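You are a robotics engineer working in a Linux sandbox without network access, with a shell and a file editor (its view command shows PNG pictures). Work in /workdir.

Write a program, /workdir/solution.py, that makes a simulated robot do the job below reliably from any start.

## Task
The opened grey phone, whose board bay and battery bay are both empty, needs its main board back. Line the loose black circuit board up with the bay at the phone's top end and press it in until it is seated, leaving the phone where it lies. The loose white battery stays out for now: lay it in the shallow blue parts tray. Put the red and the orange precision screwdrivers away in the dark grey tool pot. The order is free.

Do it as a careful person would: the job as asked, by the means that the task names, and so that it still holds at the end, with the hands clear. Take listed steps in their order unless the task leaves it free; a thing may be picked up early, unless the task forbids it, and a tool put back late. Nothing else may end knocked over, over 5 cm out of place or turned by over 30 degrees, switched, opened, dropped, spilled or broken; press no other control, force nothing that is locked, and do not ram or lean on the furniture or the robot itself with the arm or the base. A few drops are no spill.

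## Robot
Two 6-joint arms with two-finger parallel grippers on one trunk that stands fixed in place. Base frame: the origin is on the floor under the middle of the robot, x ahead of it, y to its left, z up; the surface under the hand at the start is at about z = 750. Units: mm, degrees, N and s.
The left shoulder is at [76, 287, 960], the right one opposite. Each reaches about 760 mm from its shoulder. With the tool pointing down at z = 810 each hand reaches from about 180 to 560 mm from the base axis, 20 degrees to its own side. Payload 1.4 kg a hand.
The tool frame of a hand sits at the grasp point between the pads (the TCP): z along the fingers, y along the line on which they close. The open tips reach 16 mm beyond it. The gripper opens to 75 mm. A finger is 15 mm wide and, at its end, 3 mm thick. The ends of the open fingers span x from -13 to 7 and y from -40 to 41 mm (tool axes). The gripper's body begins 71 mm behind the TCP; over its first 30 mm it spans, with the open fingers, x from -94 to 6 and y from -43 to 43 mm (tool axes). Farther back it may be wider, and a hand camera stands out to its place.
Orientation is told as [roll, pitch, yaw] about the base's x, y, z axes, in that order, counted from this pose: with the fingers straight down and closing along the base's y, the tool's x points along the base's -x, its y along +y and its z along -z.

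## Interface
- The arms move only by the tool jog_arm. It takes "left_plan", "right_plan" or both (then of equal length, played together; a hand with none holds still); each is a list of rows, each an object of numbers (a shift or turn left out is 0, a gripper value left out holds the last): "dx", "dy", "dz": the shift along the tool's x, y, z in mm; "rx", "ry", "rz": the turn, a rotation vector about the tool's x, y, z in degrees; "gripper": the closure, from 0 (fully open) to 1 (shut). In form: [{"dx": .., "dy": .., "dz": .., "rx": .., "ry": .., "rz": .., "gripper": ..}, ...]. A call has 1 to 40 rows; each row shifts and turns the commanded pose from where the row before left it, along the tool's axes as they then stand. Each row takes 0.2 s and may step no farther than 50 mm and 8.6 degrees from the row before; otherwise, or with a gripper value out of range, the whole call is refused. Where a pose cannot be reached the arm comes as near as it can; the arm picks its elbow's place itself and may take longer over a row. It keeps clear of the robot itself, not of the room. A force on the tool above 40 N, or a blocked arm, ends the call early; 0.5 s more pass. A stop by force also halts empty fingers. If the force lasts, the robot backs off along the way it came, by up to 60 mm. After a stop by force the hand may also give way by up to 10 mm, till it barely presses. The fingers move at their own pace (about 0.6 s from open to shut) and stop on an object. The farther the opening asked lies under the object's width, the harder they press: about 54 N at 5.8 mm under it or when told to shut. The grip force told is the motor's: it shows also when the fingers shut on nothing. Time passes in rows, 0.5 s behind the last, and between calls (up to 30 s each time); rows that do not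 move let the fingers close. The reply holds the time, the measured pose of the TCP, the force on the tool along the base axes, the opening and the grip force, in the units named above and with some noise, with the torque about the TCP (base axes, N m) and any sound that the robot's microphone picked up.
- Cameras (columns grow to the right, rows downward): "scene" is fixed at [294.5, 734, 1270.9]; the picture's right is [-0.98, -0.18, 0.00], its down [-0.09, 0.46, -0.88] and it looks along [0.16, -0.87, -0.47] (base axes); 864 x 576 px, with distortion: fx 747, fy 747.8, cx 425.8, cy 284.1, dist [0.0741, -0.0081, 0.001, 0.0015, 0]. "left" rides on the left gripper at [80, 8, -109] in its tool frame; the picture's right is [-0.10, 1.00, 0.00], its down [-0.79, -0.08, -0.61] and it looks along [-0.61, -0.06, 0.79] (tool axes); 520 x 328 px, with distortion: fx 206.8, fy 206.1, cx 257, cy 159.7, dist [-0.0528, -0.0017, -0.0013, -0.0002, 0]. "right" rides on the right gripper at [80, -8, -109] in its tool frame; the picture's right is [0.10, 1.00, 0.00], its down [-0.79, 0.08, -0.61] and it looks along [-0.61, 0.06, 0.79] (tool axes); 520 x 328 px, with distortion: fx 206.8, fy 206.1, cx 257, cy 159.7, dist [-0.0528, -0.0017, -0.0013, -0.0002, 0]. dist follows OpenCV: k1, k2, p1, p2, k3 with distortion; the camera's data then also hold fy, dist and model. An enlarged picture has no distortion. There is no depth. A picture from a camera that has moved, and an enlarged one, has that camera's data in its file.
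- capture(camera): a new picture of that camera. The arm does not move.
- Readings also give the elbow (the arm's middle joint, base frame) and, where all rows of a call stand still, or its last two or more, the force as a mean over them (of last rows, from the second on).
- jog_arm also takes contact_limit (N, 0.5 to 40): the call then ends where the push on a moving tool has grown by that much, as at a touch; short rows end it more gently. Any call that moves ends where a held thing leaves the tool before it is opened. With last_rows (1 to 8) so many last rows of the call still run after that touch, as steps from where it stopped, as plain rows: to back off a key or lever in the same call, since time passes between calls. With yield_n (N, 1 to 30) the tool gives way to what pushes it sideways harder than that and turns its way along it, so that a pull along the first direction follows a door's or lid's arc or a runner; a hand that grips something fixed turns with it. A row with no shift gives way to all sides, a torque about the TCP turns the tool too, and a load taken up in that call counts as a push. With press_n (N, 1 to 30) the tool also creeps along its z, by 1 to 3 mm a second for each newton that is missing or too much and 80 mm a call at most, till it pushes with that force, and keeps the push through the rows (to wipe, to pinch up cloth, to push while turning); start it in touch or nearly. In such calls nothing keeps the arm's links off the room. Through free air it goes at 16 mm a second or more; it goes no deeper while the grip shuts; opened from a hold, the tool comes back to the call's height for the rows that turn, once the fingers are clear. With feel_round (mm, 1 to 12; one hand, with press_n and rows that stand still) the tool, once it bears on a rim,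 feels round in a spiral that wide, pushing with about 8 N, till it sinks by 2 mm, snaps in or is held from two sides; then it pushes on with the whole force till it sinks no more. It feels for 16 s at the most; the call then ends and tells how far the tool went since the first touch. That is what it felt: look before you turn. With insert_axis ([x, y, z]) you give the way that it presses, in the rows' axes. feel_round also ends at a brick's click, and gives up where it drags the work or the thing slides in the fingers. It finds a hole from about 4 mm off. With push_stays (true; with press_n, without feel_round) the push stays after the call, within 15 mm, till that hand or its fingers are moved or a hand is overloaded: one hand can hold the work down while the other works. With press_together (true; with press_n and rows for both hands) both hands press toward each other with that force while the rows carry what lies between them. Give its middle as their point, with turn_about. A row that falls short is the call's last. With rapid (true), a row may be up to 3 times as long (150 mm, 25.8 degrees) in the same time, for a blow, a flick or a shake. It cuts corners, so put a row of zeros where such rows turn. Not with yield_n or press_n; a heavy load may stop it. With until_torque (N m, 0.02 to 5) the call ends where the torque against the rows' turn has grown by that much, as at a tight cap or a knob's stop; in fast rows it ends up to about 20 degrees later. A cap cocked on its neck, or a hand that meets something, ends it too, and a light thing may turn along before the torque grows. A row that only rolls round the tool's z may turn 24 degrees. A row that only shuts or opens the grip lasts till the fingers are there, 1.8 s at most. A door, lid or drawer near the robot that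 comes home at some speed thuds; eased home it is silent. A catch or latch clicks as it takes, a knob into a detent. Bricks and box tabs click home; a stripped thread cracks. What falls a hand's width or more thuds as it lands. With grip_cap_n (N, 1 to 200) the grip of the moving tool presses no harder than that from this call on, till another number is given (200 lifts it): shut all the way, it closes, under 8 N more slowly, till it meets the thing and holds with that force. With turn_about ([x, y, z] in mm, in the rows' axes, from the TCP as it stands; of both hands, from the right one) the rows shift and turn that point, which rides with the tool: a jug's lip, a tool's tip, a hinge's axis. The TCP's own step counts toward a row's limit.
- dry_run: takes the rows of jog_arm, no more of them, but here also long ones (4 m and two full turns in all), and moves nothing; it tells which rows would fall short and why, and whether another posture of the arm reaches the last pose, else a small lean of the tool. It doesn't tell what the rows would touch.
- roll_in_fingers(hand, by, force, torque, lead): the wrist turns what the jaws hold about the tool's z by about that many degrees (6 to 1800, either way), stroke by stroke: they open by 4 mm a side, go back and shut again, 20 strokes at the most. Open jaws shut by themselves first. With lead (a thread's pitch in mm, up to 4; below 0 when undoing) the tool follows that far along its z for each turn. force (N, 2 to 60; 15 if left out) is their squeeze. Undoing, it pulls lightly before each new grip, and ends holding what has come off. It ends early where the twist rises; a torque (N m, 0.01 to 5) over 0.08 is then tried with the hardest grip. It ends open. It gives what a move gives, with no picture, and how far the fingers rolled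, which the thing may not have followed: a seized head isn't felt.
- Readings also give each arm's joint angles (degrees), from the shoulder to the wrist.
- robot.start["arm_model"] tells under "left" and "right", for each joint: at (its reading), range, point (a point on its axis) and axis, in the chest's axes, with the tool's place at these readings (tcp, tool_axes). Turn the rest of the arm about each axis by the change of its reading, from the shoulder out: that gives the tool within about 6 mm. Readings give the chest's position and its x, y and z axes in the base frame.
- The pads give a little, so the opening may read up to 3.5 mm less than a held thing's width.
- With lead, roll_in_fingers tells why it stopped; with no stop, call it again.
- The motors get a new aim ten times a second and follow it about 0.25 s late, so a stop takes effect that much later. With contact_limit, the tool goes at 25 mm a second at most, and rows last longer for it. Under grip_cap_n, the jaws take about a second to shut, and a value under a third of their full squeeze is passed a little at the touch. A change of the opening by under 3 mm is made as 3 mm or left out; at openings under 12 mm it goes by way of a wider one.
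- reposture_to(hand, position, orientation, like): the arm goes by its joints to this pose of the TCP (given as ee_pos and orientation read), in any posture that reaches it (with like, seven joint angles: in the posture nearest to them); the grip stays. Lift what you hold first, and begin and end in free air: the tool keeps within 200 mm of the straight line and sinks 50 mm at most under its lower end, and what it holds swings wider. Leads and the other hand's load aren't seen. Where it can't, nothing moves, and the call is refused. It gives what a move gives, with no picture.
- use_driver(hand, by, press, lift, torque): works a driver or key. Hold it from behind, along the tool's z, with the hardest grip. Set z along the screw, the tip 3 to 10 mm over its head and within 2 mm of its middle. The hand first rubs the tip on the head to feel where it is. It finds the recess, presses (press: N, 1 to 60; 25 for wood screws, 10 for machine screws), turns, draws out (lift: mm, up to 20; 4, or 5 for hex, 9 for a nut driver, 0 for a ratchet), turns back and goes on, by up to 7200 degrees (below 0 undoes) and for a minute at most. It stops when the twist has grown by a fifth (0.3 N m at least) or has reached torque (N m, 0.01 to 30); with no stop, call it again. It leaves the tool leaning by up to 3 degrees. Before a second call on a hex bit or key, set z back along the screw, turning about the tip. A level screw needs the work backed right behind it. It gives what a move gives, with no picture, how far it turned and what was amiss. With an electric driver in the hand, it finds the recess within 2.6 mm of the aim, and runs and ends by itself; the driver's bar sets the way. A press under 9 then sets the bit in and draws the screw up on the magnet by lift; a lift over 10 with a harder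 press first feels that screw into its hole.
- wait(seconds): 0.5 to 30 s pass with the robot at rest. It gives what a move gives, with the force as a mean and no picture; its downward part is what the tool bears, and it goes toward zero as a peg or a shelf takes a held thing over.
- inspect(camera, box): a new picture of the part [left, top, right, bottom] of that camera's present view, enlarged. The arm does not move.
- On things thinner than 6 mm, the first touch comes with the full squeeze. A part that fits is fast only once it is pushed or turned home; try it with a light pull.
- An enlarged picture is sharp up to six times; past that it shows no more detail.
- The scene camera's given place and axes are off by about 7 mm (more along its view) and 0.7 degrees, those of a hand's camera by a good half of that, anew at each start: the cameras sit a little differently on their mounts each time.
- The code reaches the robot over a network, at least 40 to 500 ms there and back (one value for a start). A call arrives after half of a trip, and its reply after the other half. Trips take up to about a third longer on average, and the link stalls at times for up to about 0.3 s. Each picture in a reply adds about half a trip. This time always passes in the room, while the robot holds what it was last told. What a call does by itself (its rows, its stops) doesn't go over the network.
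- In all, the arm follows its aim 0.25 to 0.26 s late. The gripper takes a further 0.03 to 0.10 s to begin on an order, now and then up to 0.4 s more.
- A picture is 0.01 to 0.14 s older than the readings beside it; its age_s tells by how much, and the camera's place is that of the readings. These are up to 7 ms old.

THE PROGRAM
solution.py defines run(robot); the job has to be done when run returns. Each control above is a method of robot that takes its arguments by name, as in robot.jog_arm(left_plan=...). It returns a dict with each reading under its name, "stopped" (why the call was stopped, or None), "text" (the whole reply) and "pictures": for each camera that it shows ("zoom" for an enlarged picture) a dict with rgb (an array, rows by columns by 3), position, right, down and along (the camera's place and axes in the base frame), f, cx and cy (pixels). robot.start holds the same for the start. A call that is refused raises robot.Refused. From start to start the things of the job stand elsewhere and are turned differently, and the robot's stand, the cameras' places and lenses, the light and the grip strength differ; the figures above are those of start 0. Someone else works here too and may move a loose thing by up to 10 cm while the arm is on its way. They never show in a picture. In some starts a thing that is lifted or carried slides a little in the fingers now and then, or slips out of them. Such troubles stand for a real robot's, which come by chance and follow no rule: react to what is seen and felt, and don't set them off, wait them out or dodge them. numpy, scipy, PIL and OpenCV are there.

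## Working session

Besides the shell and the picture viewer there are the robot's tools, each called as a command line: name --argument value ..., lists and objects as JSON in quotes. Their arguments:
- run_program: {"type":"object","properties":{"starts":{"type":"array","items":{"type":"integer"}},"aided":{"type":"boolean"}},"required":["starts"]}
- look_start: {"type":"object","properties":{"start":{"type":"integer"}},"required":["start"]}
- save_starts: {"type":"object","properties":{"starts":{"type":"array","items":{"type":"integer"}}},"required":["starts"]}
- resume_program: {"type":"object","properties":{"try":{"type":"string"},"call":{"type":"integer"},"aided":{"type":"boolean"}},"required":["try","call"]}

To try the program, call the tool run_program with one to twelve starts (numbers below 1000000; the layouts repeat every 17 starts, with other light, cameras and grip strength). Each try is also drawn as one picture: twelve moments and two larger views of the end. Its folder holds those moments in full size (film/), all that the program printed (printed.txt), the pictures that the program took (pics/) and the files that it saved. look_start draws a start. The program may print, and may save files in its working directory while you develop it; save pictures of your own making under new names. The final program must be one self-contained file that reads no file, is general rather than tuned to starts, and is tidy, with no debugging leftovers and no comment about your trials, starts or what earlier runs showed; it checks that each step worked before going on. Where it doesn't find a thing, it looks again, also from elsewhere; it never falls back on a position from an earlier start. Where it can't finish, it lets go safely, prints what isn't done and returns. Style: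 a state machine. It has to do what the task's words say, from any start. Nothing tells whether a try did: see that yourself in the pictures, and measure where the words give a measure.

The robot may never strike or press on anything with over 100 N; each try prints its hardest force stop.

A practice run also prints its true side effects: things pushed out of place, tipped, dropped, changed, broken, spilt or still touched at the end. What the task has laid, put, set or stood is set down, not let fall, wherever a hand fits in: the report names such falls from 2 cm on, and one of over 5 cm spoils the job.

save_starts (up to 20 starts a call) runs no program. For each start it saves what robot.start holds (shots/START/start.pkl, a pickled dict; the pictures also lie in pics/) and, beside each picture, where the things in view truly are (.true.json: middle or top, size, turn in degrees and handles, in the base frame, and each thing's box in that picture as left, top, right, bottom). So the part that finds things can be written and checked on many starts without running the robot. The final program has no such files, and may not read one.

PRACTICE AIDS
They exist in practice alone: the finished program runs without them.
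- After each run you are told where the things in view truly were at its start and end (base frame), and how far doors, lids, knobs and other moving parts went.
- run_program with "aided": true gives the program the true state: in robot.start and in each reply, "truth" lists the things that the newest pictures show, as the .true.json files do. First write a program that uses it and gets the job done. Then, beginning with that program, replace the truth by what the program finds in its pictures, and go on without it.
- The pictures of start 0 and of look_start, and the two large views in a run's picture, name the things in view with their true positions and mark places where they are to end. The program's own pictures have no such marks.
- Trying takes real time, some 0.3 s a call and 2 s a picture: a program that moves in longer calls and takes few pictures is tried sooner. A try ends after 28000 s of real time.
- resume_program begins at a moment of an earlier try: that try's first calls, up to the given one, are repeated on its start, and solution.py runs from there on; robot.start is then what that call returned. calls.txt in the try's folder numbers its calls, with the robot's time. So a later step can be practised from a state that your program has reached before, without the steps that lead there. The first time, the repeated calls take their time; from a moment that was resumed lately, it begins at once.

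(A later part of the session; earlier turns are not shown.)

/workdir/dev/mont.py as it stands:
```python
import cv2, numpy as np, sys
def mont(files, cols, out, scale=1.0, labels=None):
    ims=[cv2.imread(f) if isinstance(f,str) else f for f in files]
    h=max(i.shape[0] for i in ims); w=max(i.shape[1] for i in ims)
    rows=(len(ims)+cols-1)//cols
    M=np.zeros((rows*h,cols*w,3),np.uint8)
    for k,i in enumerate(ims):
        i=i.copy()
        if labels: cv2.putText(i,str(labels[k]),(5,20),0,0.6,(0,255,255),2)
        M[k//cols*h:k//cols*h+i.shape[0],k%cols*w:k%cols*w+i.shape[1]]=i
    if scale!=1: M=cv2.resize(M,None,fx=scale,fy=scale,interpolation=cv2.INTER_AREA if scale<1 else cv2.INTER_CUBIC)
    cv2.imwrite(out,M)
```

```bash
cd /workdir && python3 -c "
import json,pickle
for i in range(17):
    T={}
    for c in ['scene','left','right']:
        for t in json.load(open(f'shots/{i}/pics/000_{c}.true.json'))['things']:
            if 'centre' in t and ('size' in t or t['name'] not in T): T[t['name']]=t
    s=pickle.load(open(f'shots/{i}/start.pkl','rb'))
    print(i, s['pictures']['scene']['position'], s['left_ee_pos'], s['right_ee_pos'])
    o=[]
    for n,t in sorted(T.items()):
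        if 'cap' in n or 'loud' in n: continue
        o.append(f\"{n[:3]}-{n.split()[-1][:6]} {[int(v) for v in t['centre']]} {t.get('yaw')}/{t.get('tilt')}\"+(str(t.get('size')) if 'board' in n or 'pot' in n else ''))
    print('    '+' | '.join(o))
"; cat shots/3/pics/000_left.true.json
```

```text
0 [ 294.5  734.  1270.9] [249.4, 110.5, 1021.3] [253.2, -99.5, 1021.4]
    bla-board [469, 110, 752] -90.0/0[65.0, 44.0, 4.0] | blu-tray [320, -285, 758] -11.0/0 | gre-pot [549, 218, 790] 36.0/0[70.0, 68.0, 80.0] | ope-phone [282, -30, 753] -90.0/0 | ora-screwd [464, -70, 755] -8.0/85 | red-screwd [349, 206, 754] -90.0/88 | whi-batter [480, -149, 752] 0.0/0
1 [ 423.8 -789.5 1215. ] [278.1, 185.4, 1021.1] [254.8, -100.8, 1021.5]
    bla-board [469, 160, 752] -90.0/0[65.0, 44.0, 4.0] | blu-tray [396, -222, 758] 76.0/0 | gre-pot [625, 311, 790] -116.0/0[70.0, 68.0, 80.0] | lar-bottle [588, 429, 907] -50.0/0 | ope-phone [282, 20, 753] -90.0/0 | ora-screwd [464, -21, 755] -8.0/85 | red-screwd [349, 256, 754] -90.0/88 | whi-batter [480, -99, 752] 0.0/0
2 [ 129.1 -695.4 1134.1] [295.7, 157.0, 1021.7] [256.2, -87.7, 1021.4]
    bla-board [519, 160, 752] -90.0/0[65.0, 44.0, 4.0] | blu-tray [423, -151, 758] 103.0/0 | gre-pot [604, 237, 790] 45.0/0[70.0, 68.0, 80.0] | ope-phone [332, 20, 753] -90.0/0 | ora-screwd [514, -21, 755] -8.0/85 | red-screwd [399, 256, 754] -90.0/88 | whi-batter [530, -99, 752] 0.0/0
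3 [ 180.2  860.9 1159.9] [283.6, 275.2, 1021.2] [397.7, -303.4, 884.5]
    bla-plate [524, -294, 758] -86.0/0 | bla-strap [568, -296, 759] None/None | bla-board [419, 210, 752] -90.0/0[65.0, 44.0, 4.0] | blu-tray [399, -137, 758] 0.0/0 | dar-phone [664, -205, 754] 90.0/0 | gre-board [616, -100, 755] 112.0/0[60.0, 39.0, 3.0] | gre-pot [485, 334, 790] 55.0/0[70.0, 68.0, 80.0] | lig-cable [536, -453, 713] None/None | ope-phone [232, 70, 753] -90.0/0 | ora-screwd [414, 30, 755] -8.0/85 | pur-cover [665, -214, 758] 89.0/0 | red-screwd [299, 306, 754] -90.0/88 | sho-strap [522, -259, 757] None/None | whi-batter [430, -49, 752] 0.0/0
4 [ 936.  -671.7 1196.5] [248.7, 480.9, 1019.8] [248.7, -110.4, 1020.8]
    blu-tray [533, -227, 758] -137.0/0 | gre-pot [734, 286, 790] 53.0/0[70.0, 68.0, 80.0] | ope-phone [432, 20, 753] -90.0/0 | ora-screwd [614, -20, 755] -8.0/85 | red-screwd [499, 256, 754] -90.0/88 | whi-batter [630, -99, 752] 0.0/0
5 [ 159.1 -803.4 1186.9] [272.3, 190.8, 1021.0] [261.7, -80.2, 1021.4]
    bla-board [419, 160, 752] -90.0/0[65.0, 44.0, 4.0] | blu-tray [324, -246, 758] -142.0/0 | gre-board [616, -150, 755] 112.0/0[60.0, 39.0, 3.0] | gre-pot [480, 243, 790] -172.0/0[70.0, 68.0, 80.0] | lar-bottle [538, 429, 907] -50.0/0 | ope-phone [232, 20, 753] -90.0/0 | ora-screwd [414, -21, 755] -8.0/85 | red-screwd [299, 256, 754] -90.0/88 | sho-strap [522, -309, 757] None/None | use-wad [596, -51, 753] None/None | whi-batter [430, -99, 752] 0.0/0
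6 [ 873.2 -555.1 1247. ] [258.2, 465.9, 1018.9] [259.0, -86.4, 1021.8]
    bla-board [519, 110, 752] -90.0/0[65.0, 44.0, 4.0] | blu-tray [329, -238, 758] -175.0/0 | gre-pot [588, 258, 790] 67.0/0[70.0, 68.0, 80.0] | lar-bottle [638, 379, 907] -50.0/0 | ope-phone [332, -30, 753] -90.0/0 | ora-screwd [514, -70, 755] -8.0/85 | red-screwd [399, 206, 754] -90.0/88 | whi-batter [530, -149, 752] 0.0/0
7 [ 365.1  810.4 1297. ] [320.2, 232.2, 1021.6] [398.1, -299.9, 884.5]
    bla-plate [524, -294, 758] -86.0/0 | bla-strap [568, -296, 759] None/None | bla-board [419, 210, 752] -90.0/0[65.0, 44.0, 4.0] | blu-tray [258, -124, 758] 159.0/0 | dar-phone [664, -205, 754] 90.0/0 | gre-board [616, -100, 755] 112.0/0[60.0, 39.0, 3.0] | gre-pot [486, 320, 790] 8.0/0[70.0, 68.0, 80.0] | lig-cable [536, -453, 713] None/None | ope-phone [232, 70, 753] -90.0/0 | ora-screwd [414, 30, 755] -8.0/85 | pur-cover [665, -214, 758] 89.0/0 | red-screwd [299, 306, 754] -90.0/88 | sho-strap [522, -259, 757] None/None | whi-batter [430, -49, 752] 0.0/0
8 [ 364.9 -855.8 1282.1] [260.9, 84.9, 1021.3] [288.8, -165.0, 1021.6]
    bla-board [469, 60, 752] -90.0/0[65.0, 44.0, 4.0] | blu-tray [299, -297, 758] -60.0/0 | gre-pot [602, 167, 790] 59.0/0[70.0, 68.0, 80.0] | lar-bottle [588, 329, 907] -50.0/0 | ope-phone [282, -80, 753] -90.0/0 | ora-screwd [464, -121, 755] -8.0/85 | red-screwd [349, 156, 754] -90.0/88 | use-wad [646, -151, 753] None/None | whi-batter [480, -199, 752] 0.0/0
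9 [ 347.8  735.2 1117.5] [268.0, 56.1, 1021.2] [292.1, -158.8, 1021.3]
    bla-board [419, 60, 752] -90.0/0[65.0, 44.0, 4.0] | blu-tray [386, -320, 758] -23.0/0 | gre-board [616, -250, 755] 112.0/0[60.0, 39.0, 3.0] | gre-pot [502, 164, 790] 50.0/0[70.0, 68.0, 80.0] | lar-bottle [538, 329, 907] -50.0/0 | ope-phone [232, -80, 753] -90.0/0 | ora-screwd [414, -121, 755] -8.0/85 | red-screwd [299, 156, 754] -90.0/88 | sho-strap [522, -409, 757] None/None | use-wad [596, -151, 753] None/None | whi-batter [430, -199, 752] 0.0/0
10 [  382.9 -1142.4  1241.4] [299.3, 144.7, 1021.2] [254.3, -101.0, 1021.2]
    bla-board [569, 110, 752] -90.0/0[65.0, 44.0, 4.0] | blu-tray [392, -188, 758] -82.0/0 | gre-pot [733, 230, 790] -115.0/0[70.0, 68.0, 80.0] | ope-phone [382, -30, 753] -90.0/0 | ora-screwd [564, -71, 755] -8.0/85 | red-screwd [449, 206, 754] -90.0/88 | whi-batter [580, -149, 752] 0.0/0
11 [ 820.4 -748.4 1187. ] [304.3, 251.9, 1021.0] [398.0, -299.6, 884.6]
    bla-plate [624, -294, 758] -86.0/0 | bla-strap [668, -296, 759] None/None | bla-board [519, 210, 752] -90.0/0[65.0, 44.0, 4.0] | blu-tray [377, -94, 758] 92.0/0 | dar-phone [764, -205, 754] 90.0/0 | gre-board [716, -100, 755] 112.0/0[60.0, 39.0, 3.0] | gre-pot [735, 345, 790] -101.0/0[70.0, 68.0, 80.0] | lig-cable [636, -453, 713] None/None | ope-phone [332, 70, 753] -90.0/0 | ora-screwd [514, 30, 755] -8.0/85 | pur-cover [765, -214, 758] 89.0/0 | red-screwd [399, 306, 754] -90.0/88 | sho-strap [622, -259, 757] None/None | whi-batter [530, -49, 752] 0.0/0
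12 [ 496.3 -843.4 1211.5] [280.2, 437.5, 1019.8] [301.2, -142.0, 1022.5]
    bla-board [469, 60, 752] -90.0/0[65.0, 44.0, 4.0] | blu-tray [310, -340, 758] -71.0/0 | gre-pot [585, 201, 790] 32.0/0[70.0, 68.0, 80.0] | lar-bottle [588, 329, 907] -50.0/0 | ope-phone [282, -80, 753] -90.0/0 | ora-screwd [464, -121, 755] -8.0/85 | red-screwd [349, 156, 754] -90.0/88 | use-wad [646, -151, 753] None/None | whi-batter [480, -199, 752] 0.0/0
13 [ 317.6 -795.2 1106.1] [285.4, 169.7, 1021.2] [299.7, -145.8, 1021.5]
    bla-board [519, 110, 752] -90.0/0[65.0, 44.0, 4.0] | blu-tray [407, -206, 758] -40.0/0 | gre-pot [596, 254, 790] -74.0/0[70.0, 68.0, 80.0] | lar-bottle [638, 379, 907] -50.0/0 | ope-phone [332, -30, 753] -90.0/0 | ora-screwd [514, -71, 755] -8.0/85 | red-screwd [399, 206, 754] -90.0/88 | whi-batter [530, -149, 752] 0.0/0
14 [  396.  -1237.9  1142.6] [261.1, 76.9, 1022.0] [302.2, -138.5, 1021.5]
    bla-board [469, 110, 752] -90.0/0[65.0, 44.0, 4.0] | blu-tray [332, -296, 758] -81.0/0 | gre-pot [567, 181, 790] -178.0/0[70.0, 68.0, 80.0] | ope-phone [282, -30, 753] -90.0/0 | ora-screwd [464, -71, 755] -8.0/85 | red-screwd [349, 206, 754] -90.0/88 | sho-strap [572, -359, 757] None/None | use-wad [646, -101, 753] None/None | whi-batter [480, -149, 752] 0.0/0
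15 [ 817.4 -560.4 1312. ] [262.7, 460.2, 1018.9] [300.9, -151.5, 1025.1]
    bla-plate [524, -395, 758] -86.0/0 | bla-strap [568, -397, 759] None/None | bla-board [419, 110, 752] -90.0/0[65.0, 44.0, 4.0] | blu-tray [301, -267, 758] -74.0/0 | gre-board [616, -200, 755] 112.0/0[60.0, 39.0, 3.0] | gre-pot [518, 208, 790] 102.0/0[70.0, 68.0, 80.0] | lar-bottle [538, 379, 907] -50.0/0 | ope-phone [232, -30, 753] -90.0/0 | ora-screwd [414, -71, 755] -8.0/85 | red-screwd [299, 206, 754] -90.0/88 | sho-strap [522, -359, 757] None/None | use-wad [596, -101, 753] None/None | whi-batter [430, -149, 752] 0.0/0
16 [ 553.8 -687.4 1127.1] [321.1, 229.4, 1021.4] [260.6, -78.6, 1021.8]
    bla-board [469, 160, 752] -90.0/0[65.0, 44.0, 4.0] | blu-tray [313, -138, 758] 44.0/0 | gre-pot [530, 299, 790] -48.0/0[70.0, 68.0, 80.0] | lar-bottle [588, 429, 907] -50.0/0 | ope-phone [282, 20, 753] -90.0/0 | ora-screwd [464, -21, 755] -8.0/85 | red-screwd [349, 256, 754] -90.0/88 | whi-batter [480, -99, 752] 0.0/0
{"time_s": 0.0, "things": [{"name": "red precision screwdriver", "centre": [299.0, 306.0, 754.0], "size": [11.0, 11.0, 102.0], "yaw": -90.0, "tilt": 88, "foot_top_z": [745.0, 762.0], "box": [267, 41, 278, 100]}, {"name": "grey tool pot", "centre": [485.0, 334.0, 790.0], "size": [70.0, 68.0, 80.0], "yaw": 55.0, "tilt": 0, "foot_top_z": [750.0, 830.0], "box": [277, 145, 314, 192]}, {"name": "orange precision screwdriver", "centre": [414.0, 30.0, 755.0], "size": [11.0, 11.0, 102.0], "yaw": -8.0, "tilt": 85, "foot_top_z": [744.0, 767.0], "box": [126, 139, 171, 151]}, {"name": "white phone battery", "centre": [430.0, -49.0, 752.0], "size": [62.0, 75.0, 4.0], "yaw": 0.0, "tilt": 0, "foot_top_z": [750.0, 754.0], "box": [98, 139, 141, 164]}, {"name": "blue parts tray", "top": [399.0, -137.0, 752.0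], "size": [108.0, 83.0], "yaw": -4.0}, {"name": "opened grey phone", "centre": [232.0, 70.0, 753.0], "size": [72.0, 151.0, 6.0], "yaw": -90.0, "tilt": 0, "foot_top_z": [750.0, 756.0], "box": [85, -9, 168, 97]}, {"name": "black head mount plate", "centre": [524.0, -294.0, 758.0], "size": [50.0, 44.0, 17.0], "yaw": -86.0, "tilt": 0, "foot_top_z": [750.0, 767.0], "box": [40, 182, 66, 199]}, {"name": "short side strap", "centre": [522.0, -259.0, 757.0], "corners": [[538.0, -267.0, 764.0], [537.0, -250.0, 756.0], [505.0, -252.0, 756.0], [506.0, -269.0, 764.0]], "top_z": 764.0, "box": [57, 183, 72, 196]}, {"name": "blue parts tray", "centre": [399.0, -137.0, 758.0], "size": [120.0, 95.0, 16.0], "yaw": 0.0, "tilt": 0, "foot_top_z": [750.0, 766.0], "box": [40, 117, 110, 170]}, {"name": "black head strap", "centre": [568.0, -296.0, 759.0], "corners": [[589.0, -309.0, 757.0], [587.0, -279.0, 757.0], [546.0, -280.0, 753.0], [548.0, -310.0, 765.0]], "top_z": 768.0, "box": [54, 197, 74, 208]}, {"name": "light blue taped cable", "centre": [536.0, -453.0, 713.0], "corners": [[582.0, -387.0, 748.0], [513.0, -366.0, 722.0], [473.0, -492.0, 686.0], [558.0, -513.0, 694.0]], "top_z": 748.0, "box": [6, 164, 47, 208]}, {"name": "purple back cover", "centre": [665.0, -214.0, 758.0], "size": [71.0, 155.0, 2.0], "yaw": 89.0, "tilt": 0, "foot_top_z": [757.0, 759.0], "box": [83, 205, 125, 239]}, {"name": "black main board", "centre": [419.0, 210.0, 752.0], "size": [65.0, 44.0, 4.0], "yaw": -90.0, "tilt": 0, "foot_top_z": [750.0, 754.0], "box": [215, 126, 248, 147]}, {"name": "dark blue phone", "centre": [664.0, -205.0, 754.0], "size": [73.0, 157.0, 7.0], "yaw": 90.0, "tilt": 0, "foot_top_z": [750.0, 757.0], "box": [85, 201, 127, 228]}, {"name": "green main board", "centre": [616.0, -100.0, 755.0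], "size": [60.0, 39.0, 3.0], "yaw": 112.0, "tilt": 0, "foot_top_z": [753.0, 756.0], "box": [122, 202, 144, 215]}, {"name": "blue bottle cap", "centre": [538.0, 479.0, 1061.0], "size": [34.0, 34.0, 14.0], "yaw": -50.0, "tilt": 0, "foot_top_z": [1054.0, 1068.0], "box": [417, 304, 452, 327]}]}
```

```bash
cd /workdir && cat > dev/base0.py <<'E'
import numpy as np, cv2, pickle, time, os, sys
from scipy.spatial.transform import Rotation as Rot
R0=np.diag([-1.,1.,-1.])
def rpy2R(o): return Rot.from_euler('xyz',o,degrees=True).as_matrix()@R0
def R2rpy(R): return Rot.from_matrix(R@R0).as_euler('xyz',degrees=True)
LOG=[]
class Bot:
    def __init__(s,robot):
        s.r=robot; s.last=robot.start; s.cmd={h:s.pose(h) for h in('left','right')}
        LOG.append(('start',{},robot.start))
    def pose(s,h): return np.array(s.last[h+'_ee_pos'],float), rpy2R(s.last[h+'_orientation'])
    def call(s,name,**k):
        r=getattr(s.r,name)(**k)
        LOG.append((name,k,r))
        if 'left_ee_pos' in r: s.last=r
        return r
    def rows(s,h,p,R,step=30.,ang=6.,frm=None):
        p0,Ra=frm or s.cmd[h]
        rv=Rot.from_matrix(Ra.T@R).as_rotvec()
        n=int(max(1,np.ceil(np.linalg.norm(p-p0)/step),np.ceil(np.degrees(np.linalg.norm(rv))/ang)))
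        out=[]; Rc=Ra
        for i in range(n):
            d=Rc.T@((p-p0)/n); w=np.degrees(rv/n)
            out.append(dict(dx=float(d[0]),dy=float(d[1]),dz=float(d[2]),rx=float(w[0]),ry=float(w[1]),rz=float(w[2])))
            Rc=Rc@Rot.from_rotvec(rv/n).as_matrix()
        return out
    def move(s,h,p,o,step=30.,meas=False,**k):
        p=np.array(p,float); R=rpy2R(o) if np.ndim(o)==1 else o
        rows=s.rows(h,p,R,step,frm=s.pose(h) if meas else None)
        for i in range(0,len(rows),40):
            r=s.call('jog_arm',**{h+'_plan':rows[i:i+40]},**k)
        s.cmd[h]=(p,R)
        print('move',h,p,np.round(R2rpy(R),1),'->',r[h+'_ee_pos'],r[h+'_orientation'],'F',r[h+'_wrist_force'],'q',r[h+'_joint angles'],r['stopped'],list(r.get('pictures',{})))
        return r
def save():
    pickle.dump(LOG,open('log.pkl','wb'))
E
cat > dev/e1.py <<'E'
def run(robot):
    b=Bot(robot)
    print(os.getcwd(), os.path.exists('/workdir/dev'), [m for m in dir(robot) if not m.startswith('_')])
    try:
        r=b.move('left',[300,250,1000],[0,0,0])
        print(r['text']); print(r.keys())
        r=b.move('right',[330,-30,880],[0,0,0])
        r=b.call('jog_arm',right_plan=[{}]); print(r['right_ee_pos'],r['right_orientation'])
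        r=b.call('jog_arm',right_plan=[{}]); print(r['right_ee_pos'],r['right_orientation'])
        r=b.move('right',[330,-30,790],[0,0,0])
        r=b.call('inspect',camera='right',box=[160,60,360,220]); print(r['text']); print({k:(v if k!='rgb' else v.shape) for k,v in r['pictures']['zoom'].items()})
        r=b.move('right',[270,-30,830],[0,30,0])
        r=b.call('inspect',camera='right',box=[160,20,360,220])
        r=b.call('inspect',camera='right',box=[0,0,520,328])
        r=b.call('capture',camera='right'); print(r['text'])
        r=b.move('right',[300,-200,900],[0,0,0])
        r=b.move('left',[469,110,900],[0,0,0])
        r=b.move('left',[469,110,790],[0,0,0])
        r=b.call('inspect',camera='left',box=[180,80,340,200])
        r=b.move('left',[340,206,800],[0,0,0])
        r=b.call('inspect',camera='left',box=[160,20,360,220])
        r=b.move('left',[340,206,900],[0,0,0])
        r=b.move('right',[464,-110,900],[0,0,0])
        r=b.move('right',[464,-110,810],[0,0,0])
        r=b.call('inspect',camera='right',box=[140,50,380,200])
        r=b.call('dry_run',right_plan=[{'dx':-200}]); print(r)
    finally:
        save()
E
cat dev/base0.py dev/e1.py > solution.py
```

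```text
(no output)
```

run_program --starts '[0]' --aided true

```text
start 0: the program ran to its end; ended at 24 s after 21 calls; force stops 0; side effects: none; picture: runs/002_start0/film.png
truly, at the start (base frame, mm): red precision screwdriver middle [349.0, 206.0, 754.0], turned -90.0 degrees; grey tool pot middle [549.0, 218.0, 790.0], turned 36.0 degrees; orange precision screwdriver middle [464.0, -70.0, 755.0], turned -8.0 degrees; white phone battery middle [480.0, -149.0, 752.0], turned 0.0 degrees; blue parts tray top [320.0, -285.0, 752.0], turned -15.0 degrees; opened grey phone middle [282.0, -30.0, 753.0], turned -90.0 degrees; loudspeaker module middle [218.0, -50.0, 754.0], turned -90.0 degrees; blue parts tray middle [320.0, -285.0, 758.0], turned -11.0 degrees; black main board middle [469.0, 110.0, 752.0], turned -90.0 degrees; blue bottle cap middle [588.0, 379.0, 1061.0], turned -50.0 degrees
truly, at the end (base frame, mm): red precision screwdriver middle [349.0, 206.0, 754.0], turned -90.0 degrees; grey tool pot middle [549.0, 218.0, 790.0], turned 36.0 degrees; orange precision screwdriver middle [464.0, -70.0, 755.0], turned -8.0 degrees; white phone battery middle [480.0, -149.0, 752.0], turned 0.0 degrees; blue parts tray top [320.0, -285.0, 752.0], turned -15.0 degrees; opened grey phone middle [282.0, -30.0, 753.0], turned -90.0 degrees; used tissue wad middle [646.0, -101.0, 753.0]; black main board middle [469.0, 110.0, 752.0], turned -90.0 degrees; green main board middle [666.0, -200.0, 755.0], turned 112.0 degrees; blue parts tray middle [320.0, -285.0, 758.0], turned -11.0 degrees; opened black phone middle [709.0, -183.0, 753.0], turned 112.0 degrees; loudspeaker module middle [218.0, -50.0, 754.0], turned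 -90.0 degrees; black phone battery middle [719.0, -179.0, 755.0], turned 112.0 degrees; short side strap middle [572.0, -359.0, 757.0]; blue film strip middle [709.0, -238.0, 750.0], turned -90.0 degrees; fingerprint sensor middle [743.0, -86.0, 751.0], turned -65.0 degrees
0 mm and 0.0 degrees; no clear posture reaches the last pose from here)', 'truth': [{'name': 'red precision screwdriver', 'centre': [349.0, 206.0, 754.0], 'size': [11.0, 11.0, 102.0], 'yaw': -90.0, 'tilt': 88, 'foot_top_z': [745.0, 762.0]}, {'name': 'grey tool pot', 'centre': [549.0, 218.0, 790.0], 'size': [70.0, 68.0, 80.0], 'yaw': 36.0, 'tilt': 0, 'foot_top_z': [750.0, 830.0]}, {'name': 'orange precision screwdriver', 'centre': [464.0, -70.0, 755.0], 'size': [11.0, 11.0, 102.0], 'yaw': -8.0, 'tilt': 85, 'foot_top_z': [744.0, 767.0]}, {'name': 'white phone battery', 'centre': [480.0, -149.0, 752.0], 'size': [62.0, 75.0, 4.0], 'yaw': 0.0, 'tilt': 0, 'foot_top_z': [750.0, 754.0]}, {'name': 'blue parts tray', 'top': [320.0, -285.0, 752.0], 'size': [108.0, 83.0], 'yaw': -15.0}, {'name': 'opened grey phone', 'centre': [282.0, -30.0, 753.0], 'size': [72.0, 151.0, 6.0], 'yaw': -90.0, 'tilt': 0, 'foot_top_z': [750.0, 756.0]}, {'name': 'used tissue wad', 'centre': [646.0, -101.0, 753.0], 'corners': [[663.0, -112.0, 751.0], [662.0, -86.0, 752.0], [628.0, -86.0, 751.0], [627.0, -116.0, 751.0]], 'top_z': 759.0}, {'name': 'black main board', 'centre': [469.0, 110.0, 752.0], 'size': [65.0, 44.0, 4.0], 'yaw': -90.0, 'tilt': 0, 'foot_top_z': [750.0, 754.0]}, {'name': 'green main board', 'centre': [666.0, -200.0, 755.0], 'size': [60.0, 39.0, 3.0], 'yaw': 112.0, 'tilt': 0, 'foot_top_z': [753.0, 756.0]}, {'name': 'blue parts tray', 'centre': [320.0, -285.0, 758.0], 'size': [120.0, 95.0, 16.0], 'yaw': -11.0, 'tilt': 0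, 'foot_top_z': [750.0, 766.0]}, {'name': 'opened black phone', 'centre': [709.0, -183.0, 753.0], 'size': [67.0, 138.0, 6.0], 'yaw': 112.0, 'tilt': 0, 'foot_top_z': [750.0, 756.0]}, {'name': 'loudspeaker module', 'centre': [218.0, -50.0, 754.0], 'size': [25.0, 16.0, 3.0], 'yaw': -90.0, 'tilt': 0, 'foot_top_z': [753.0, 756.0]}, {'name': 'black phone battery', 'centre': [719.0, -179.0, 755.0], 'size': [58.0, 69.0, 4.0], 'yaw': 112.0, 'tilt': 0, 'foot_top_z': [753.0, 758.0]}, {'name': 'short side strap', 'centre': [572.0, -359.0, 757.0], 'corners': [[588.0, -367.0, 764.0], [587.0, -350.0, 756.0], [555.0, -352.0, 756.0], [556.0, -369.0, 764.0]], 'top_z': 764.0}, {'name': 'blue film strip', 'centre': [709.0, -238.0, 750.0], 'size': [10.0, 43.0, 0.0], 'yaw': -90.0, 'tilt': 0, 'foot_top_z': [750.0, 750.0]}, {'name': 'fingerprint sensor', 'centre': [743.0, -86.0, 751.0], 'size': [14.0, 14.0, 2.0], 'yaw': -65.0, 'tilt': 0, 'foot_top_z': [750.0, 752.0]}], 'pictures': {}}
```

```bash
cd /workdir && ls -la runs/002_start0 runs/002_start0/pics | head -90 && cut -c1-700 runs/002_start0/printed.txt; cat runs/002_start0/calls.txt | cut -c1-200
```

```text
runs/002_start0:
total 7148
drwxr-xr-x 4 agent agent    4096 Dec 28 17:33 .
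drwxr-xr-x 3 agent agent    4096 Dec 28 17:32 ..
-rw-r--r-- 1 agent agent     359 Jan  1  1970 calls.txt
drwxr-xr-x 2 agent agent    4096 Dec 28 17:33 film
-rw-r--r-- 1 agent agent 1102954 Jan  1  1970 film.png
-rw-r--r-- 1 agent agent 6179916 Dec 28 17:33 log.pkl
drwxr-xr-x 2 agent agent    4096 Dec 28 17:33 pics
-rw-r--r-- 1 agent agent    6108 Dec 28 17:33 printed.txt
-rw-r--r-- 1 agent agent    3283 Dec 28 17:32 solution.py

runs/002_start0/pics:
total 2772
drwxr-xr-x 2 agent agent   4096 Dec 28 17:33 .
drwxr-xr-x 4 agent agent   4096 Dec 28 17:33 ..
-rw-r--r-- 1 agent agent    279 Jan  1  1970 000_left.json
-rw-r--r-- 1 agent agent 233243 Jan  1  1970 000_left.png
-rw-r--r-- 1 agent agent    275 Jan  1  1970 000_right.json
-rw-r--r-- 1 agent agent 261430 Jan  1  1970 000_right.png
-rw-r--r-- 1 agent agent    273 Jan  1  1970 000_scene.json
-rw-r--r-- 1 agent agent 631487 Jan  1  1970 000_scene.png
-rw-r--r-- 1 agent agent    195 Jan  1  1970 007_zoom.json
-rw-r--r-- 1 agent agent 234448 Jan  1  1970 007_zoom.png
-rw-r--r-- 1 agent agent    194 Jan  1  1970 009_zoom.json
-rw-r--r-- 1 agent agent 239517 Jan  1  1970 009_zoom.png
-rw-r--r-- 1 agent agent    194 Jan  1  1970 010_zoom.json
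-rw-r--r-- 1 agent agent 251026 Jan  1  1970 010_zoom.png
-rw-r--r-- 1 agent agent    275 Jan  1  1970 011_right.json
-rw-r--r-- 1 agent agent 240994 Jan  1  1970 011_right.png
-rw-r--r-- 1 agent agent    194 Jan  1  1970 016_zoom.json
-rw-r--r-- 1 agent agent 221674 Jan  1  1970 016_zoom.png
-rw-r--r-- 1 agent agent    196 Jan  1  1970 019_zoom.json
-rw-r--r-- 1 agent agent 205356 Jan  1  1970 019_zoom.png
-rw-r--r-- 1 agent agent    195 Jan  1  1970 024_zoom.json
-rw-r--r-- 1 agent agent 246658 Jan  1  1970 024_zoom.png
/workdir/runs/002_start0 True ['Refused', 'start']
move left [ 300.  250. 1000.] [0. 0. 0.] -> [296.7, 248.0, 1003.7] [0.3, -0.3, 0.2] F [-0.7, -1.2, 1.2] q [10.6, 2.9, 0.0, 96.1, 80.7, 90.3, 10.9] None []
clock: 1.7
left_ee_pos: [296.7, 248.0, 1003.7]
left_orientation: [0.3, -0.3, 0.2]
left_wrist_force: [-0.7, -1.2, 1.2]
left_moment: [0.06, 0.03, 0.06]
left_grip_width: 74.9
left_finger_force: 0.1
left_joint angles: [10.6, 2.9, 0.0, 96.1, 80.7, 90.3, 10.9]
left_elbow: [93.0, 293.9, 1224.0]
right_ee_pos: [253.3, -99.5, 1021.4]
right_orientation: [0.6, 0.1, 0.1]
right_wrist_force: [0.4, 0.4, -1.5]
right_moment: [-0.01, -0.04, 0.03]
right_grip_width: 74.9
right_finger_force: 0.1
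right_joint angles: [39.9, 8.9, 0.0, 85.6, 85.3, 89.5, 39.8]
right_elbow: [106.0, -261.1, 1221.1]
left joints allow a turn about the tool's z of: [130.0, -110.0]
chest position: [0.0, 0.1, 960.0]
chest axes: [[1.0, 0.0, 0.0], [0.0, 1.0, 0.0], [0.0, 0.0, 1.0]]
dict_keys(['stopped', 'text', 'clock', 'left_ee_pos', 'left_orientation', 'left_wrist_force', 'left_moment', 'left_grip_width', 'left_finger_force', 'left_joint angles', 'left_elbow', 'right_ee_pos', 'right_orientation', 'right_wrist_force', 'right_moment', 'right_grip_width', 'right_finger_force', 'right_joint angles', 'right_elbow', "left joints allow a turn about the tool's z of", 'chest position', 'chest axes', 'truth', 'pictures'])
move right [330. -30. 880.] [0. 0. 0.] -> [327.9, -33.1, 883.2] [0.3, 0.2, 0.3] F [-5.4, -5.5, -1.1] q [40.4, 33.3, 0.0, 83.5, 63.1, 89.7, 40.1] None []
[327.9, -33.2, 883.2] [0.3, 0.2, 0.3]
[328.0, -33.1, 883.2] [0.3, 0.2, 0.3]
move right [330. -30. 790.] [0. 0. 0.] -> [332.5, -29.2, 796.8] [0.8, -0.4, 0.2] F [1.1, 0.2, 1.3] q [40.5, 40.8, 0.0, 91.9, 46.4, 89.7, 40.3] None []
1.99 times; it has an f, cx and cy of its own
{'position': array([252.1, -39.4, 906.6]), 'right': array([-0.1013,  0.9948,  0.0113]), 'down': array([0.7825, 0.0727, 0.6184]), 'along': array([ 0.6144,  0.0715, -0.7857]), 'f': 412.0, 'cx': 253.5, 'cy': 204.3, 'age_s': 0.039, 'rgb': (327, 520, 3)}
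move right [270. -30. 830.] [ 0. 30.  0.] -> [270.2, -29.6, 832.1] [-0.1, 29.2, 0.0] F [-6.1, -2.7, 1.1] q [39.4, 51.1, 0.0, 76.6, 75.8, 72.1, 35.6] None []
taken
move right [ 300. -200.  900.] [0. 0. 0.] -> [298.0, -200.9, 899.9] [0.1, 0.3, -0.3] F [2.2, 1.9, 1.2] q [19.2, 8.9, 0.0, 113.6, 57.8, 89.8, 19.5] None []
move left [469. 110. 900.] [0. 0. 0.] -> [470.2, 110.5, 903.6] [0.0, -0.4, -0.2] F [-12.9, 5.0, -2.9] q [22.7, 57.2, 0.0, 37.2, 85.3, 90.1, 22.5] None []
move left [469. 110. 790.] [0. 0. 0.] -> [472.3, 108.6, 797.3] [-0.2, -0.7, -0.1] F [0.1, -0.8, 2.0] q [22.8, 59.0, 0.0, 58.0, 62.2, 90.1, 22.7] None []
move left [340. 206. 800.] [0. 0. 0.] -> [337.8, 204.1, 797.7] [0.4, 0.5, 0.1] F [5.7, -2.1, -2.1] q [16.7, 27.2, 0.0, 115.1, 38.3, 90.2, 16.8] None []
move left [340. 206. 900.] [0. 0. 0.] -> [336.0, 206.4, 897.0] [0.4, 0.7, 0.1] F [0.4, -0.7, -2.7] q [16.4, 16.8, 0.0, 104.5, 59.5, 90.2, 16.5] None []
move right [ 464. -110.  900.] [0. 0. 0.] -> [464.6, -111.3, 899.9] [0.3, -0.1, 0.0] F [-12.0, -6.0, -3.0] q [22.7, 54.5, 0.0, 43.2, 82.1, 89.7, 22.8] None []
move right [ 464. -110.  810.] [0. 0. 0.] -> [467.7, -109.7, 817.8] [0.6, -0.8, -0.1] F [4.4, 1.8, 0.7] q [22.7, 55.8, 0.0, 59.3, 63.9, 89.7, 22.8] None []
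{'stopped': None, 'text': 'right hand would fall short: row 1 (row 1: joint 4 at its end (1 is at the shoulder); short by 155.0 mm and 0.0 degrees; no clear posture reaches the last pose from here)', 'right hand would fall short': 'row 1 (row 1: joint 4 at its end (1 is at the shoulder); short by 155.0 mm and 0.0 degrees; no clear posture reaches the last pose from here)', 'truth': [{'name': 'red precision screwdriver', 'centre': [349.0, 206.0, 754.0], 'size': [11.0, 11.0, 102.0], 'yaw': -90.0, 'tilt': 88, 'foot_top_z': [745.0, 762.0]}, {'name': 'grey tool pot', 'centre': [549.0, 218.0, 790.0], 'size': [70.0, 68.0, 80.0], 'yaw': 36.0, 'tilt': 0, 'foot_top_z': [750.0, 830.0]}, {'name': 'orang
1 1.7 s jog_arm
2 3.6 s jog_arm
3 4.5 s jog_arm
4 5.4 s jog_arm
5 6.7 s jog_arm
6 6.9 s inspect
7 8.8 s jog_arm
8 9.0 s inspect
9 9.3 s inspect
10 9.6 s capture
11 11.8 s jog_arm
12 14.3 s jog_arm
13 15.9 s jog_arm
14 16.1 s inspect
15 18.1 s jog_arm
16 18.3 s inspect
17 19.9 s jog_arm
18 22.1 s jog_arm
19 23.4 s jog_arm
20 23.6 s inspect
21 23.9 s dry_run
```

```bash
cd /workdir && python3 -c "
import sys; sys.path.insert(0,'dev')
from mont import mont
p='runs/002_start0/pics/'
mont([p+n for n in ['007_zoom.png','009_zoom.png','011_right.png','016_zoom.png','019_zoom.png','024_zoom.png']],3,'view/a.png',1.25)
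"; cat runs/002_start0/pics/0*zoom.json
```

```text
{"position": [252.1, -39.4, 906.6], "right": [-0.1013, 0.9948, 0.0113], "down": [0.7825, 0.0727, 0.6184], "along": [0.6144, 0.0715, -0.7857], "f": 412.0, "cx": 253.5, "cy": 204.3, "age_s": 0.039}{"position": [254.1, -37.9, 968.2], "right": [-0.0858, 0.9954, 0.0441], "down": [0.9854, 0.0782, 0.1511], "along": [0.147, 0.0564, -0.9875], "f": 326.2, "cx": 254.7, "cy": 229.9, "age_s": 0.036}{"position": [254.1, -37.9, 968.2], "right": [-0.0858, 0.9954, 0.0441], "down": [0.9854, 0.0782, 0.1512], "along": [0.147, 0.0564, -0.9875], "f": 159.9, "cx": 252.1, "cy": 154.4, "age_s": 0.023}{"position": [390.9, 116.9, 905.7], "right": [0.0993, 0.995, -0.0031], "down": [0.779, -0.0759, 0.6224], "along": [0.619, -0.0642, -0.7827], "f": 554.3, "cx": 251.6, "cy": 217.5, "age_s": 0.032}{"position": [258.1, 211.1, 907.6], "right": [0.0954, 0.9954, 0.0044], "down": [0.7935, -0.0787, 0.6035], "along": [0.6011, -0.0541, -0.7973], "f": 326.2, "cx": 254.7, "cy": 229.9, "age_s": 0.039}{"position": [386.0, -119.3, 926.9], "right": [-0.0973, 0.9953, 0.0075], "down": [0.7788, 0.0714, 0.6233], "along": [0.6197, 0.0666, -0.782], "f": 432.5, "cx": 253.0, "cy": 239.4, "age_s": 0.047}
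```

View /workdir/view/a.png

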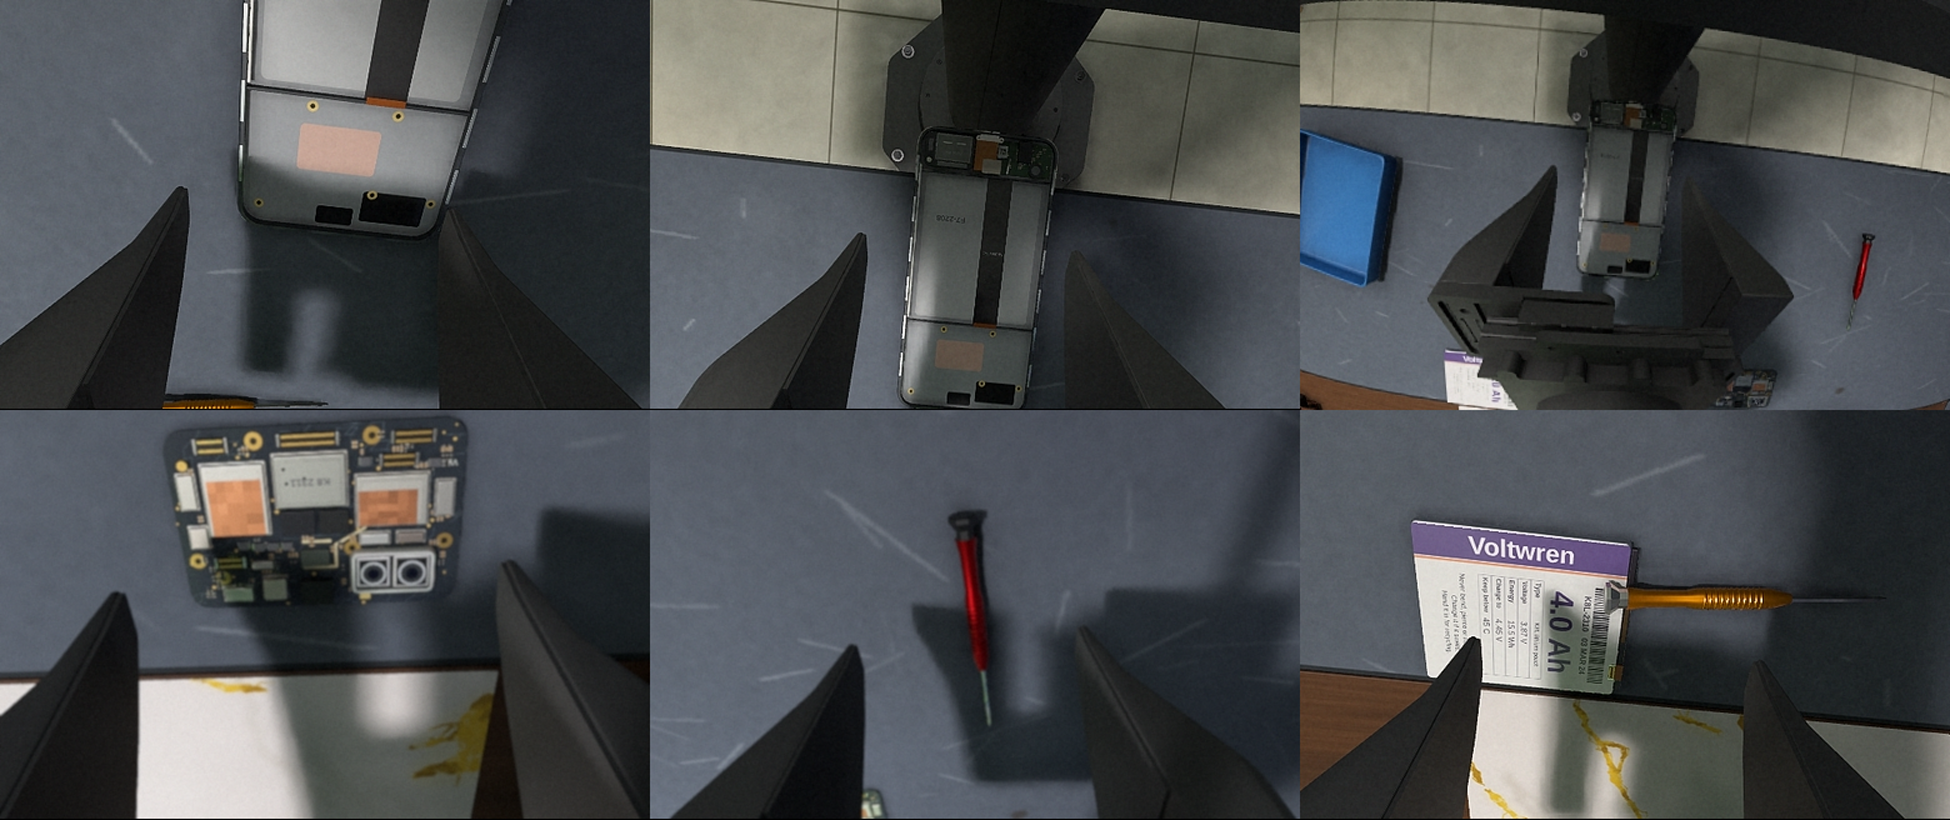

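```bash
cd /workdir && cat > dev/truepose.py <<'E'
import numpy as np, json, pickle, cv2
from scipy.spatial.transform import Rotation as Rot
from scipy.optimize import least_squares
def camR(p): 
    M=np.array([p['right'],p['down'],p['along']]).T
    u,s,vt=np.linalg.svd(M); return u@vt
def proj(p,R,t,X):
    c=(X-t)@R; x=c[:,0]/c[:,2]; y=c[:,1]/c[:,2]
    if 'dist' in p:
        k1,k2,p1,p2,k3=p['dist']; r2=x*x+y*y; g=1+k1*r2+k2*r2*r2+k3*r2**3
        x,y=x*g+2*p1*x*y+p2*(r2+2*x*x), y*g+p1*(r2+2*y*y)+2*p2*x*y
    return np.c_[p['f']*x+p['cx'],p.get('fy',p['f'])*y+p['cy']]
def corners(t):
    if 'size' not in t or 'centre' not in t or t.get('tilt',0)!=0: return None
    s=np.array(t['size'])/2
    C=np.array([[a,b,c] for a in(-1,1) for b in(-1,1) for c in(-1,1)])*s
    return Rot.from_euler('z',t['yaw'],degrees=True).apply(C)+t['centre']
def fit(p,things):
    R=camR(p); t=np.array(p['position'],float); H,W=p['rgb'].shape[:2]
    obs=[(corners(x),np.array(x['box'],float)) for x in things if 'box' in x and corners(x) is not None]
    obs=[(C,b) for C,b in obs if b[0]>-5 and b[1]>-5 and b[2]<W+5 and b[3]<H+5]
    if len(obs)<3: return None
    def res(v):
        R2=Rot.from_rotvec(v[:3]).as_matrix()@R; o=[]
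        for C,b in obs:
            u=proj(p,R2,t+v[3:],C); o+=list(np.r_[u.min(0),u.max(0)]-b)
        return np.array(o)
    r=least_squares(res,np.zeros(6),x_scale=[.01]*3+[3]*3,loss='soft_l1')
    cov=np.linalg.inv(r.jac.T@r.jac)*0.25
    return r.x,np.sqrt(np.mean(r.fun**2)),len(obs),np.sqrt(np.diag(cov))
if __name__=='__main__':
  np.set_printoptions(precision=1,suppress=True,linewidth=200)
  for i in range(17):
    s=pickle.load(open(f'shots/{i}/start.pkl','rb'))
    for c in ['scene','left','right']:
        p=s['pictures'][c]; r=fit(p,json.load(open(f'shots/{i}/pics/000_{c}.true.json'))['things'])
        if r is None: continue
        v=r[0]; tcp=''
        if c!='scene':
            e=np.array(s[c+'_ee_pos']); tcp=Rot.from_rotvec(v[:3]).apply(e-p['position'])+p['position']+v[3:]-e
        print(i,c,'rot',np.degrees(v[:3]),'pos',v[3:],'tcp',tcp,'rms %.2f'%r[1],r[2],'sd',np.degrees(r[3][:3]).max().round(2),r[3][3:].max().round(1))
E
python3 dev/truepose.py
```

```text
0 scene rot [ 0.1 -1.  -0.5] pos [-13.6   3.1  16.8] tcp  rms 3.81 7 sd 0.16 2.6
0 left rot [-1.5 -1.1  2.7] pos [-3.9 -3.2 -7.8] tcp [-1.4 -2.3 -5.9] rms 3.82 6 sd 0.44 3.1
0 right rot [-2.5  0.1  0.8] pos [-8.2  1.3 -2.8] tcp [-8.5 -2.4 -3.2] rms 3.18 6 sd 0.5 3.3
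1 scene rot [-0.1  0.1 -0.5] pos [3.1 2.7 3.6] tcp  rms 4.01 8 sd 0.17 3.2
1 left rot [ 0.4 -4.3  2.3] pos [-31.5  -9.8 -21.8] tcp [-23.2  -5.6 -15.5] rms 5.32 7 sd 0.31 2.3
1 right rot [-2.2  3.3  3.2] pos [ -2.3 -10.8   2.5] tcp [ -9.2 -10.8  -2.3] rms 3.39 6 sd 0.55 3.8
2 scene rot [0.6 0.2 0.2] pos [  1.5 -16.8   0.2] tcp  rms 2.28 7 sd 0.14 2.5
2 left rot [ 1.9  0.4 -1.6] pos [-3.2  0.5  7.5] tcp [-4.2  1.9  6.7] rms 1.99 7 sd 0.36 2.4
2 right rot [ 3.4 -2.2  3.1] pos [-0.7 -4.8 -6.8] tcp [ 2.8  6.  -3. ] rms 0.48 4 sd 0.82 6.4
3 scene rot [ 0.6 -0.6  0.8] pos [-13.7  16.6  -1. ] tcp  rms 3.51 10 sd 0.08 1.4
3 left rot [0.6 2.5 0.1] pos [ 6.7 -2.3  9.6] tcp [ 1.9 -1.1  6.1] rms 3.14 9 sd 0.28 1.7
3 right rot [0.4 1.5 1.5] pos [ 2.6 -5.3  1.3] tcp [-0.5 -2.4 -0.8] rms 4.20 5 sd 0.33 1.8
4 scene rot [-0.2 -0.1 -0.5] pos [ 0.2 13.   5. ] tcp  rms 3.42 5 sd 0.18 3.3
4 left rot [-0.6  2.1 -2.1] pos [ 6.7  8.8 14.9] tcp [ 2.4  4.8 12.2] rms 2.46 5 sd 0.37 4.4
4 right rot [ 1.  -3.2  3.1] pos [-13.3  -5.8   1.1] tcp [-7.8  0.5  5.9] rms 1.33 4 sd 0.88 8.5
5 scene rot [-0.3 -0.  -0.3] pos [ -0.6 -18.3  19.5] tcp  rms 3.86 9 sd 0.15 2.9
5 left rot [1.9 1.1 4. ] pos [  1.7 -12.    2.7] tcp [-0.  -2.8  1.1] rms 6.73 7 sd 0.33 1.8
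5 right rot [-0.1 -3.6  0.3] pos [-23.6 -11.9 -17.1] tcp [-16.9 -11.6 -11.8] rms 6.98 6 sd 0.82 5.0
6 scene rot [-0.2  0.7  0.2] pos [ 8.3  0.7 -4.6] tcp  rms 6.67 8 sd 0.17 3.2
6 left rot [ 10.7 -10.9  10. ] pos [-198.6  -97.5   41.5] tcp [-181.5  -63.1   60.7] rms 7.53 3 sd 9.8 85.7
6 right rot [2.3 2.4 0.8] pos [  4.4 -19.1   3.5] tcp [ -0.6 -13.7   0.7] rms 4.63 5 sd 0.55 4.1
7 scene rot [0.3 0.4 0.3] pos [ 5.   6.6 13.9] tcp  rms 3.52 10 sd 0.12 2.2
7 left rot [0.8 3.2 1.3] pos [ 3.1 -1.7  4.8] tcp [-2.9  1.6  0.3] rms 3.64 9 sd 0.36 1.9
7 right rot [-1.8  1.4 -1.3] pos [-3.   9.1  5.5] tcp [-5.5  3.9  3.5] rms 5.42 4 sd 0.51 3.2
8 scene rot [-0.1  1.1  0.1] pos [15.8 -8.4  4.7] tcp  rms 3.97 8 sd 0.22 3.5
8 left rot [ 1.5 -2.1 -4.7] pos [-7.4  6.2  0.5] tcp [-4.2  2.2  3.4] rms 5.69 8 sd 0.29 1.8
8 right rot [-0.6 -1.3  1.7] pos [-1.8 -3.1  1.1] tcp [ 0.6 -1.8  3. ] rms 4.81 8 sd 0.29 2.0
9 scene rot [-0.4  0.3  0.7] pos [-4.2 -7.4  2.5] tcp  rms 4.67 8 sd 0.1 1.9
9 left rot [ 2.9 -2.9 -1.6] pos [-5.5 -3.3 -4.4] tcp [-0.2 -0.2 -0.5] rms 8.34 6 sd 0.41 2.2
9 right rot [ 2.1 -1.  -1.9] pos [-7.5 -1.7 -3.1] tcp [-5.1 -0.5 -1.2] rms 2.34 5 sd 0.51 3.7
10 scene rot [ 0.2 -0.   0.4] pos [-0.3 -4.5 -3.1] tcp  rms 1.21 6 sd 0.16 3.5
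10 left rot [ 0.8 -1.6  0.8] pos [ 1.2 -3.9 -2.3] tcp [ 4.3 -1.4 -0.1] rms 3.03 6 sd 0.42 3.3
10 right rot [ 0.3 -2.2  0.7] pos [-10.5  -4.4  -1.8] tcp [-6.5 -2.7  1.4] rms 0.27 4 sd 0.75 6.0
11 scene rot [-0.2 -0.2 -0.7] pos [-4.1 -6.3 -0.4] tcp  rms 2.54 7 sd 0.14 2.4
11 left rot [ 0.9 -3.5  1.1] pos [-16.5  -7.4   2.3] tcp [-9.8 -4.   7.3] rms 4.96 9 sd 0.27 2.2
11 right rot [-0.3  0.8  0.9] pos [ 2.6  4.8 -6.2] tcp [ 0.8  5.4 -7.4] rms 2.12 5 sd 0.31 2.1
12 scene rot [-0.1  0.1 -0.5] pos [  3.  -12.6  -0.6] tcp  rms 4.89 8 sd 0.17 2.9
12 left rot [ 12.  -16.3   4.4] pos [-221.8  -64.5   71.4] tcp [-195.2  -37.1   99.9] rms 7.02 3 sd 4.69 44.2
12 right rot [-4.2  1.2 -3.1] pos [ 5.7  5.5 -2.3] tcp [ 3.6 -7.  -4.3] rms 1.26 6 sd 0.62 4.1
13 scene rot [-0.   0.9  0.2] pos [ 6.5 -9.   2.6] tcp  rms 4.23 8 sd 0.15 2.4
13 left rot [-0.7 -4.6 -1.2] pos [-23.   -6.8 -10.3] tcp [-14.5  -9.8  -3.4] rms 5.86 8 sd 0.37 2.6
13 right rot [-1.8  1.3  0.9] pos [-1.  -3.2  7.7] tcp [-3.7 -5.3  5.7] rms 1.26 6 sd 0.6 4.2
14 scene rot [-0.3  0.1 -0.2] pos [ 15.6 -10.1  -1.1] tcp  rms 1.34 7 sd 0.14 2.9
14 left rot [ 2.1  1.2 -2.1] pos [ 8.3  6.2 -0.5] tcp [ 5.7  7.4 -2.5] rms 3.36 7 sd 0.26 1.5
14 right rot [-0.9 -2.2 -0. ] pos [-9.1  0.6 -4.7] tcp [-4.8 -1.2 -1.6] rms 2.40 6 sd 0.54 3.7
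15 scene rot [0.2 0.5 0.2] pos [ 16.4 -11.6  -4. ] tcp  rms 5.43 9 sd 0.15 2.6
15 left rot [10.1 -4.7  1.3] pos [-114.3  -29.9  127.1] tcp [-105.7   -9.2  134.7] rms 5.47 5 sd 1.21 12.6
15 right rot [-2.9 -1.3  1.9] pos [-5.6 -1.4 -5.6] tcp [-3.3 -4.2 -4. ] rms 1.58 6 sd 0.42 2.8
16 scene rot [0.6 1.2 1. ] pos [12.2  3.6 -9.8] tcp  rms 5.51 8 sd 0.19 2.7
16 left rot [ 1.  -1.   0.4] pos [-18.1  -7.   -0.1] tcp [-16.2  -4.6   1.2] rms 6.31 8 sd 0.29 1.9
16 right rot [-5.5 -5.6  2.4] pos [-27.   14.4 -21.7] tcp [-16.7   7.7 -13.7] rms 4.02 7 sd 0.81 5.0
```

```bash
cd /workdir && cat > dev/t1.py <<'E'
from truepose import *
np.set_printoptions(precision=1,suppress=True,linewidth=200)
for i,c in [(0,'scene'),(0,'left'),(5,'left')]:
    s=pickle.load(open(f'shots/{i}/start.pkl','rb')); p=s['pictures'][c]; th=json.load(open(f'shots/{i}/pics/000_{c}.true.json'))['things']
    v=fit(p,th)[0]; R=Rot.from_rotvec(v[:3]).as_matrix()@camR(p)
    for x in th:
        C=corners(x)
        if C is None: continue
        u=proj(p,R,p['position']+v[3:],C); print(i,c,x['name'],x['box'],np.r_[u.min(0),u.max(0)]-x['box'])
E
PYTHONPATH=dev python3 dev/t1.py
```

```text
Traceback (most recent call last):
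  File "/workdir/dev/t1.py", line 1, in <module>
    from truepose import *
  File "/workdir/dev/truepose.py", line 1, in <module>
    import numpy as np, json, pickle, cv2
ModuleNotFoundError: No module named 'cv2'
```

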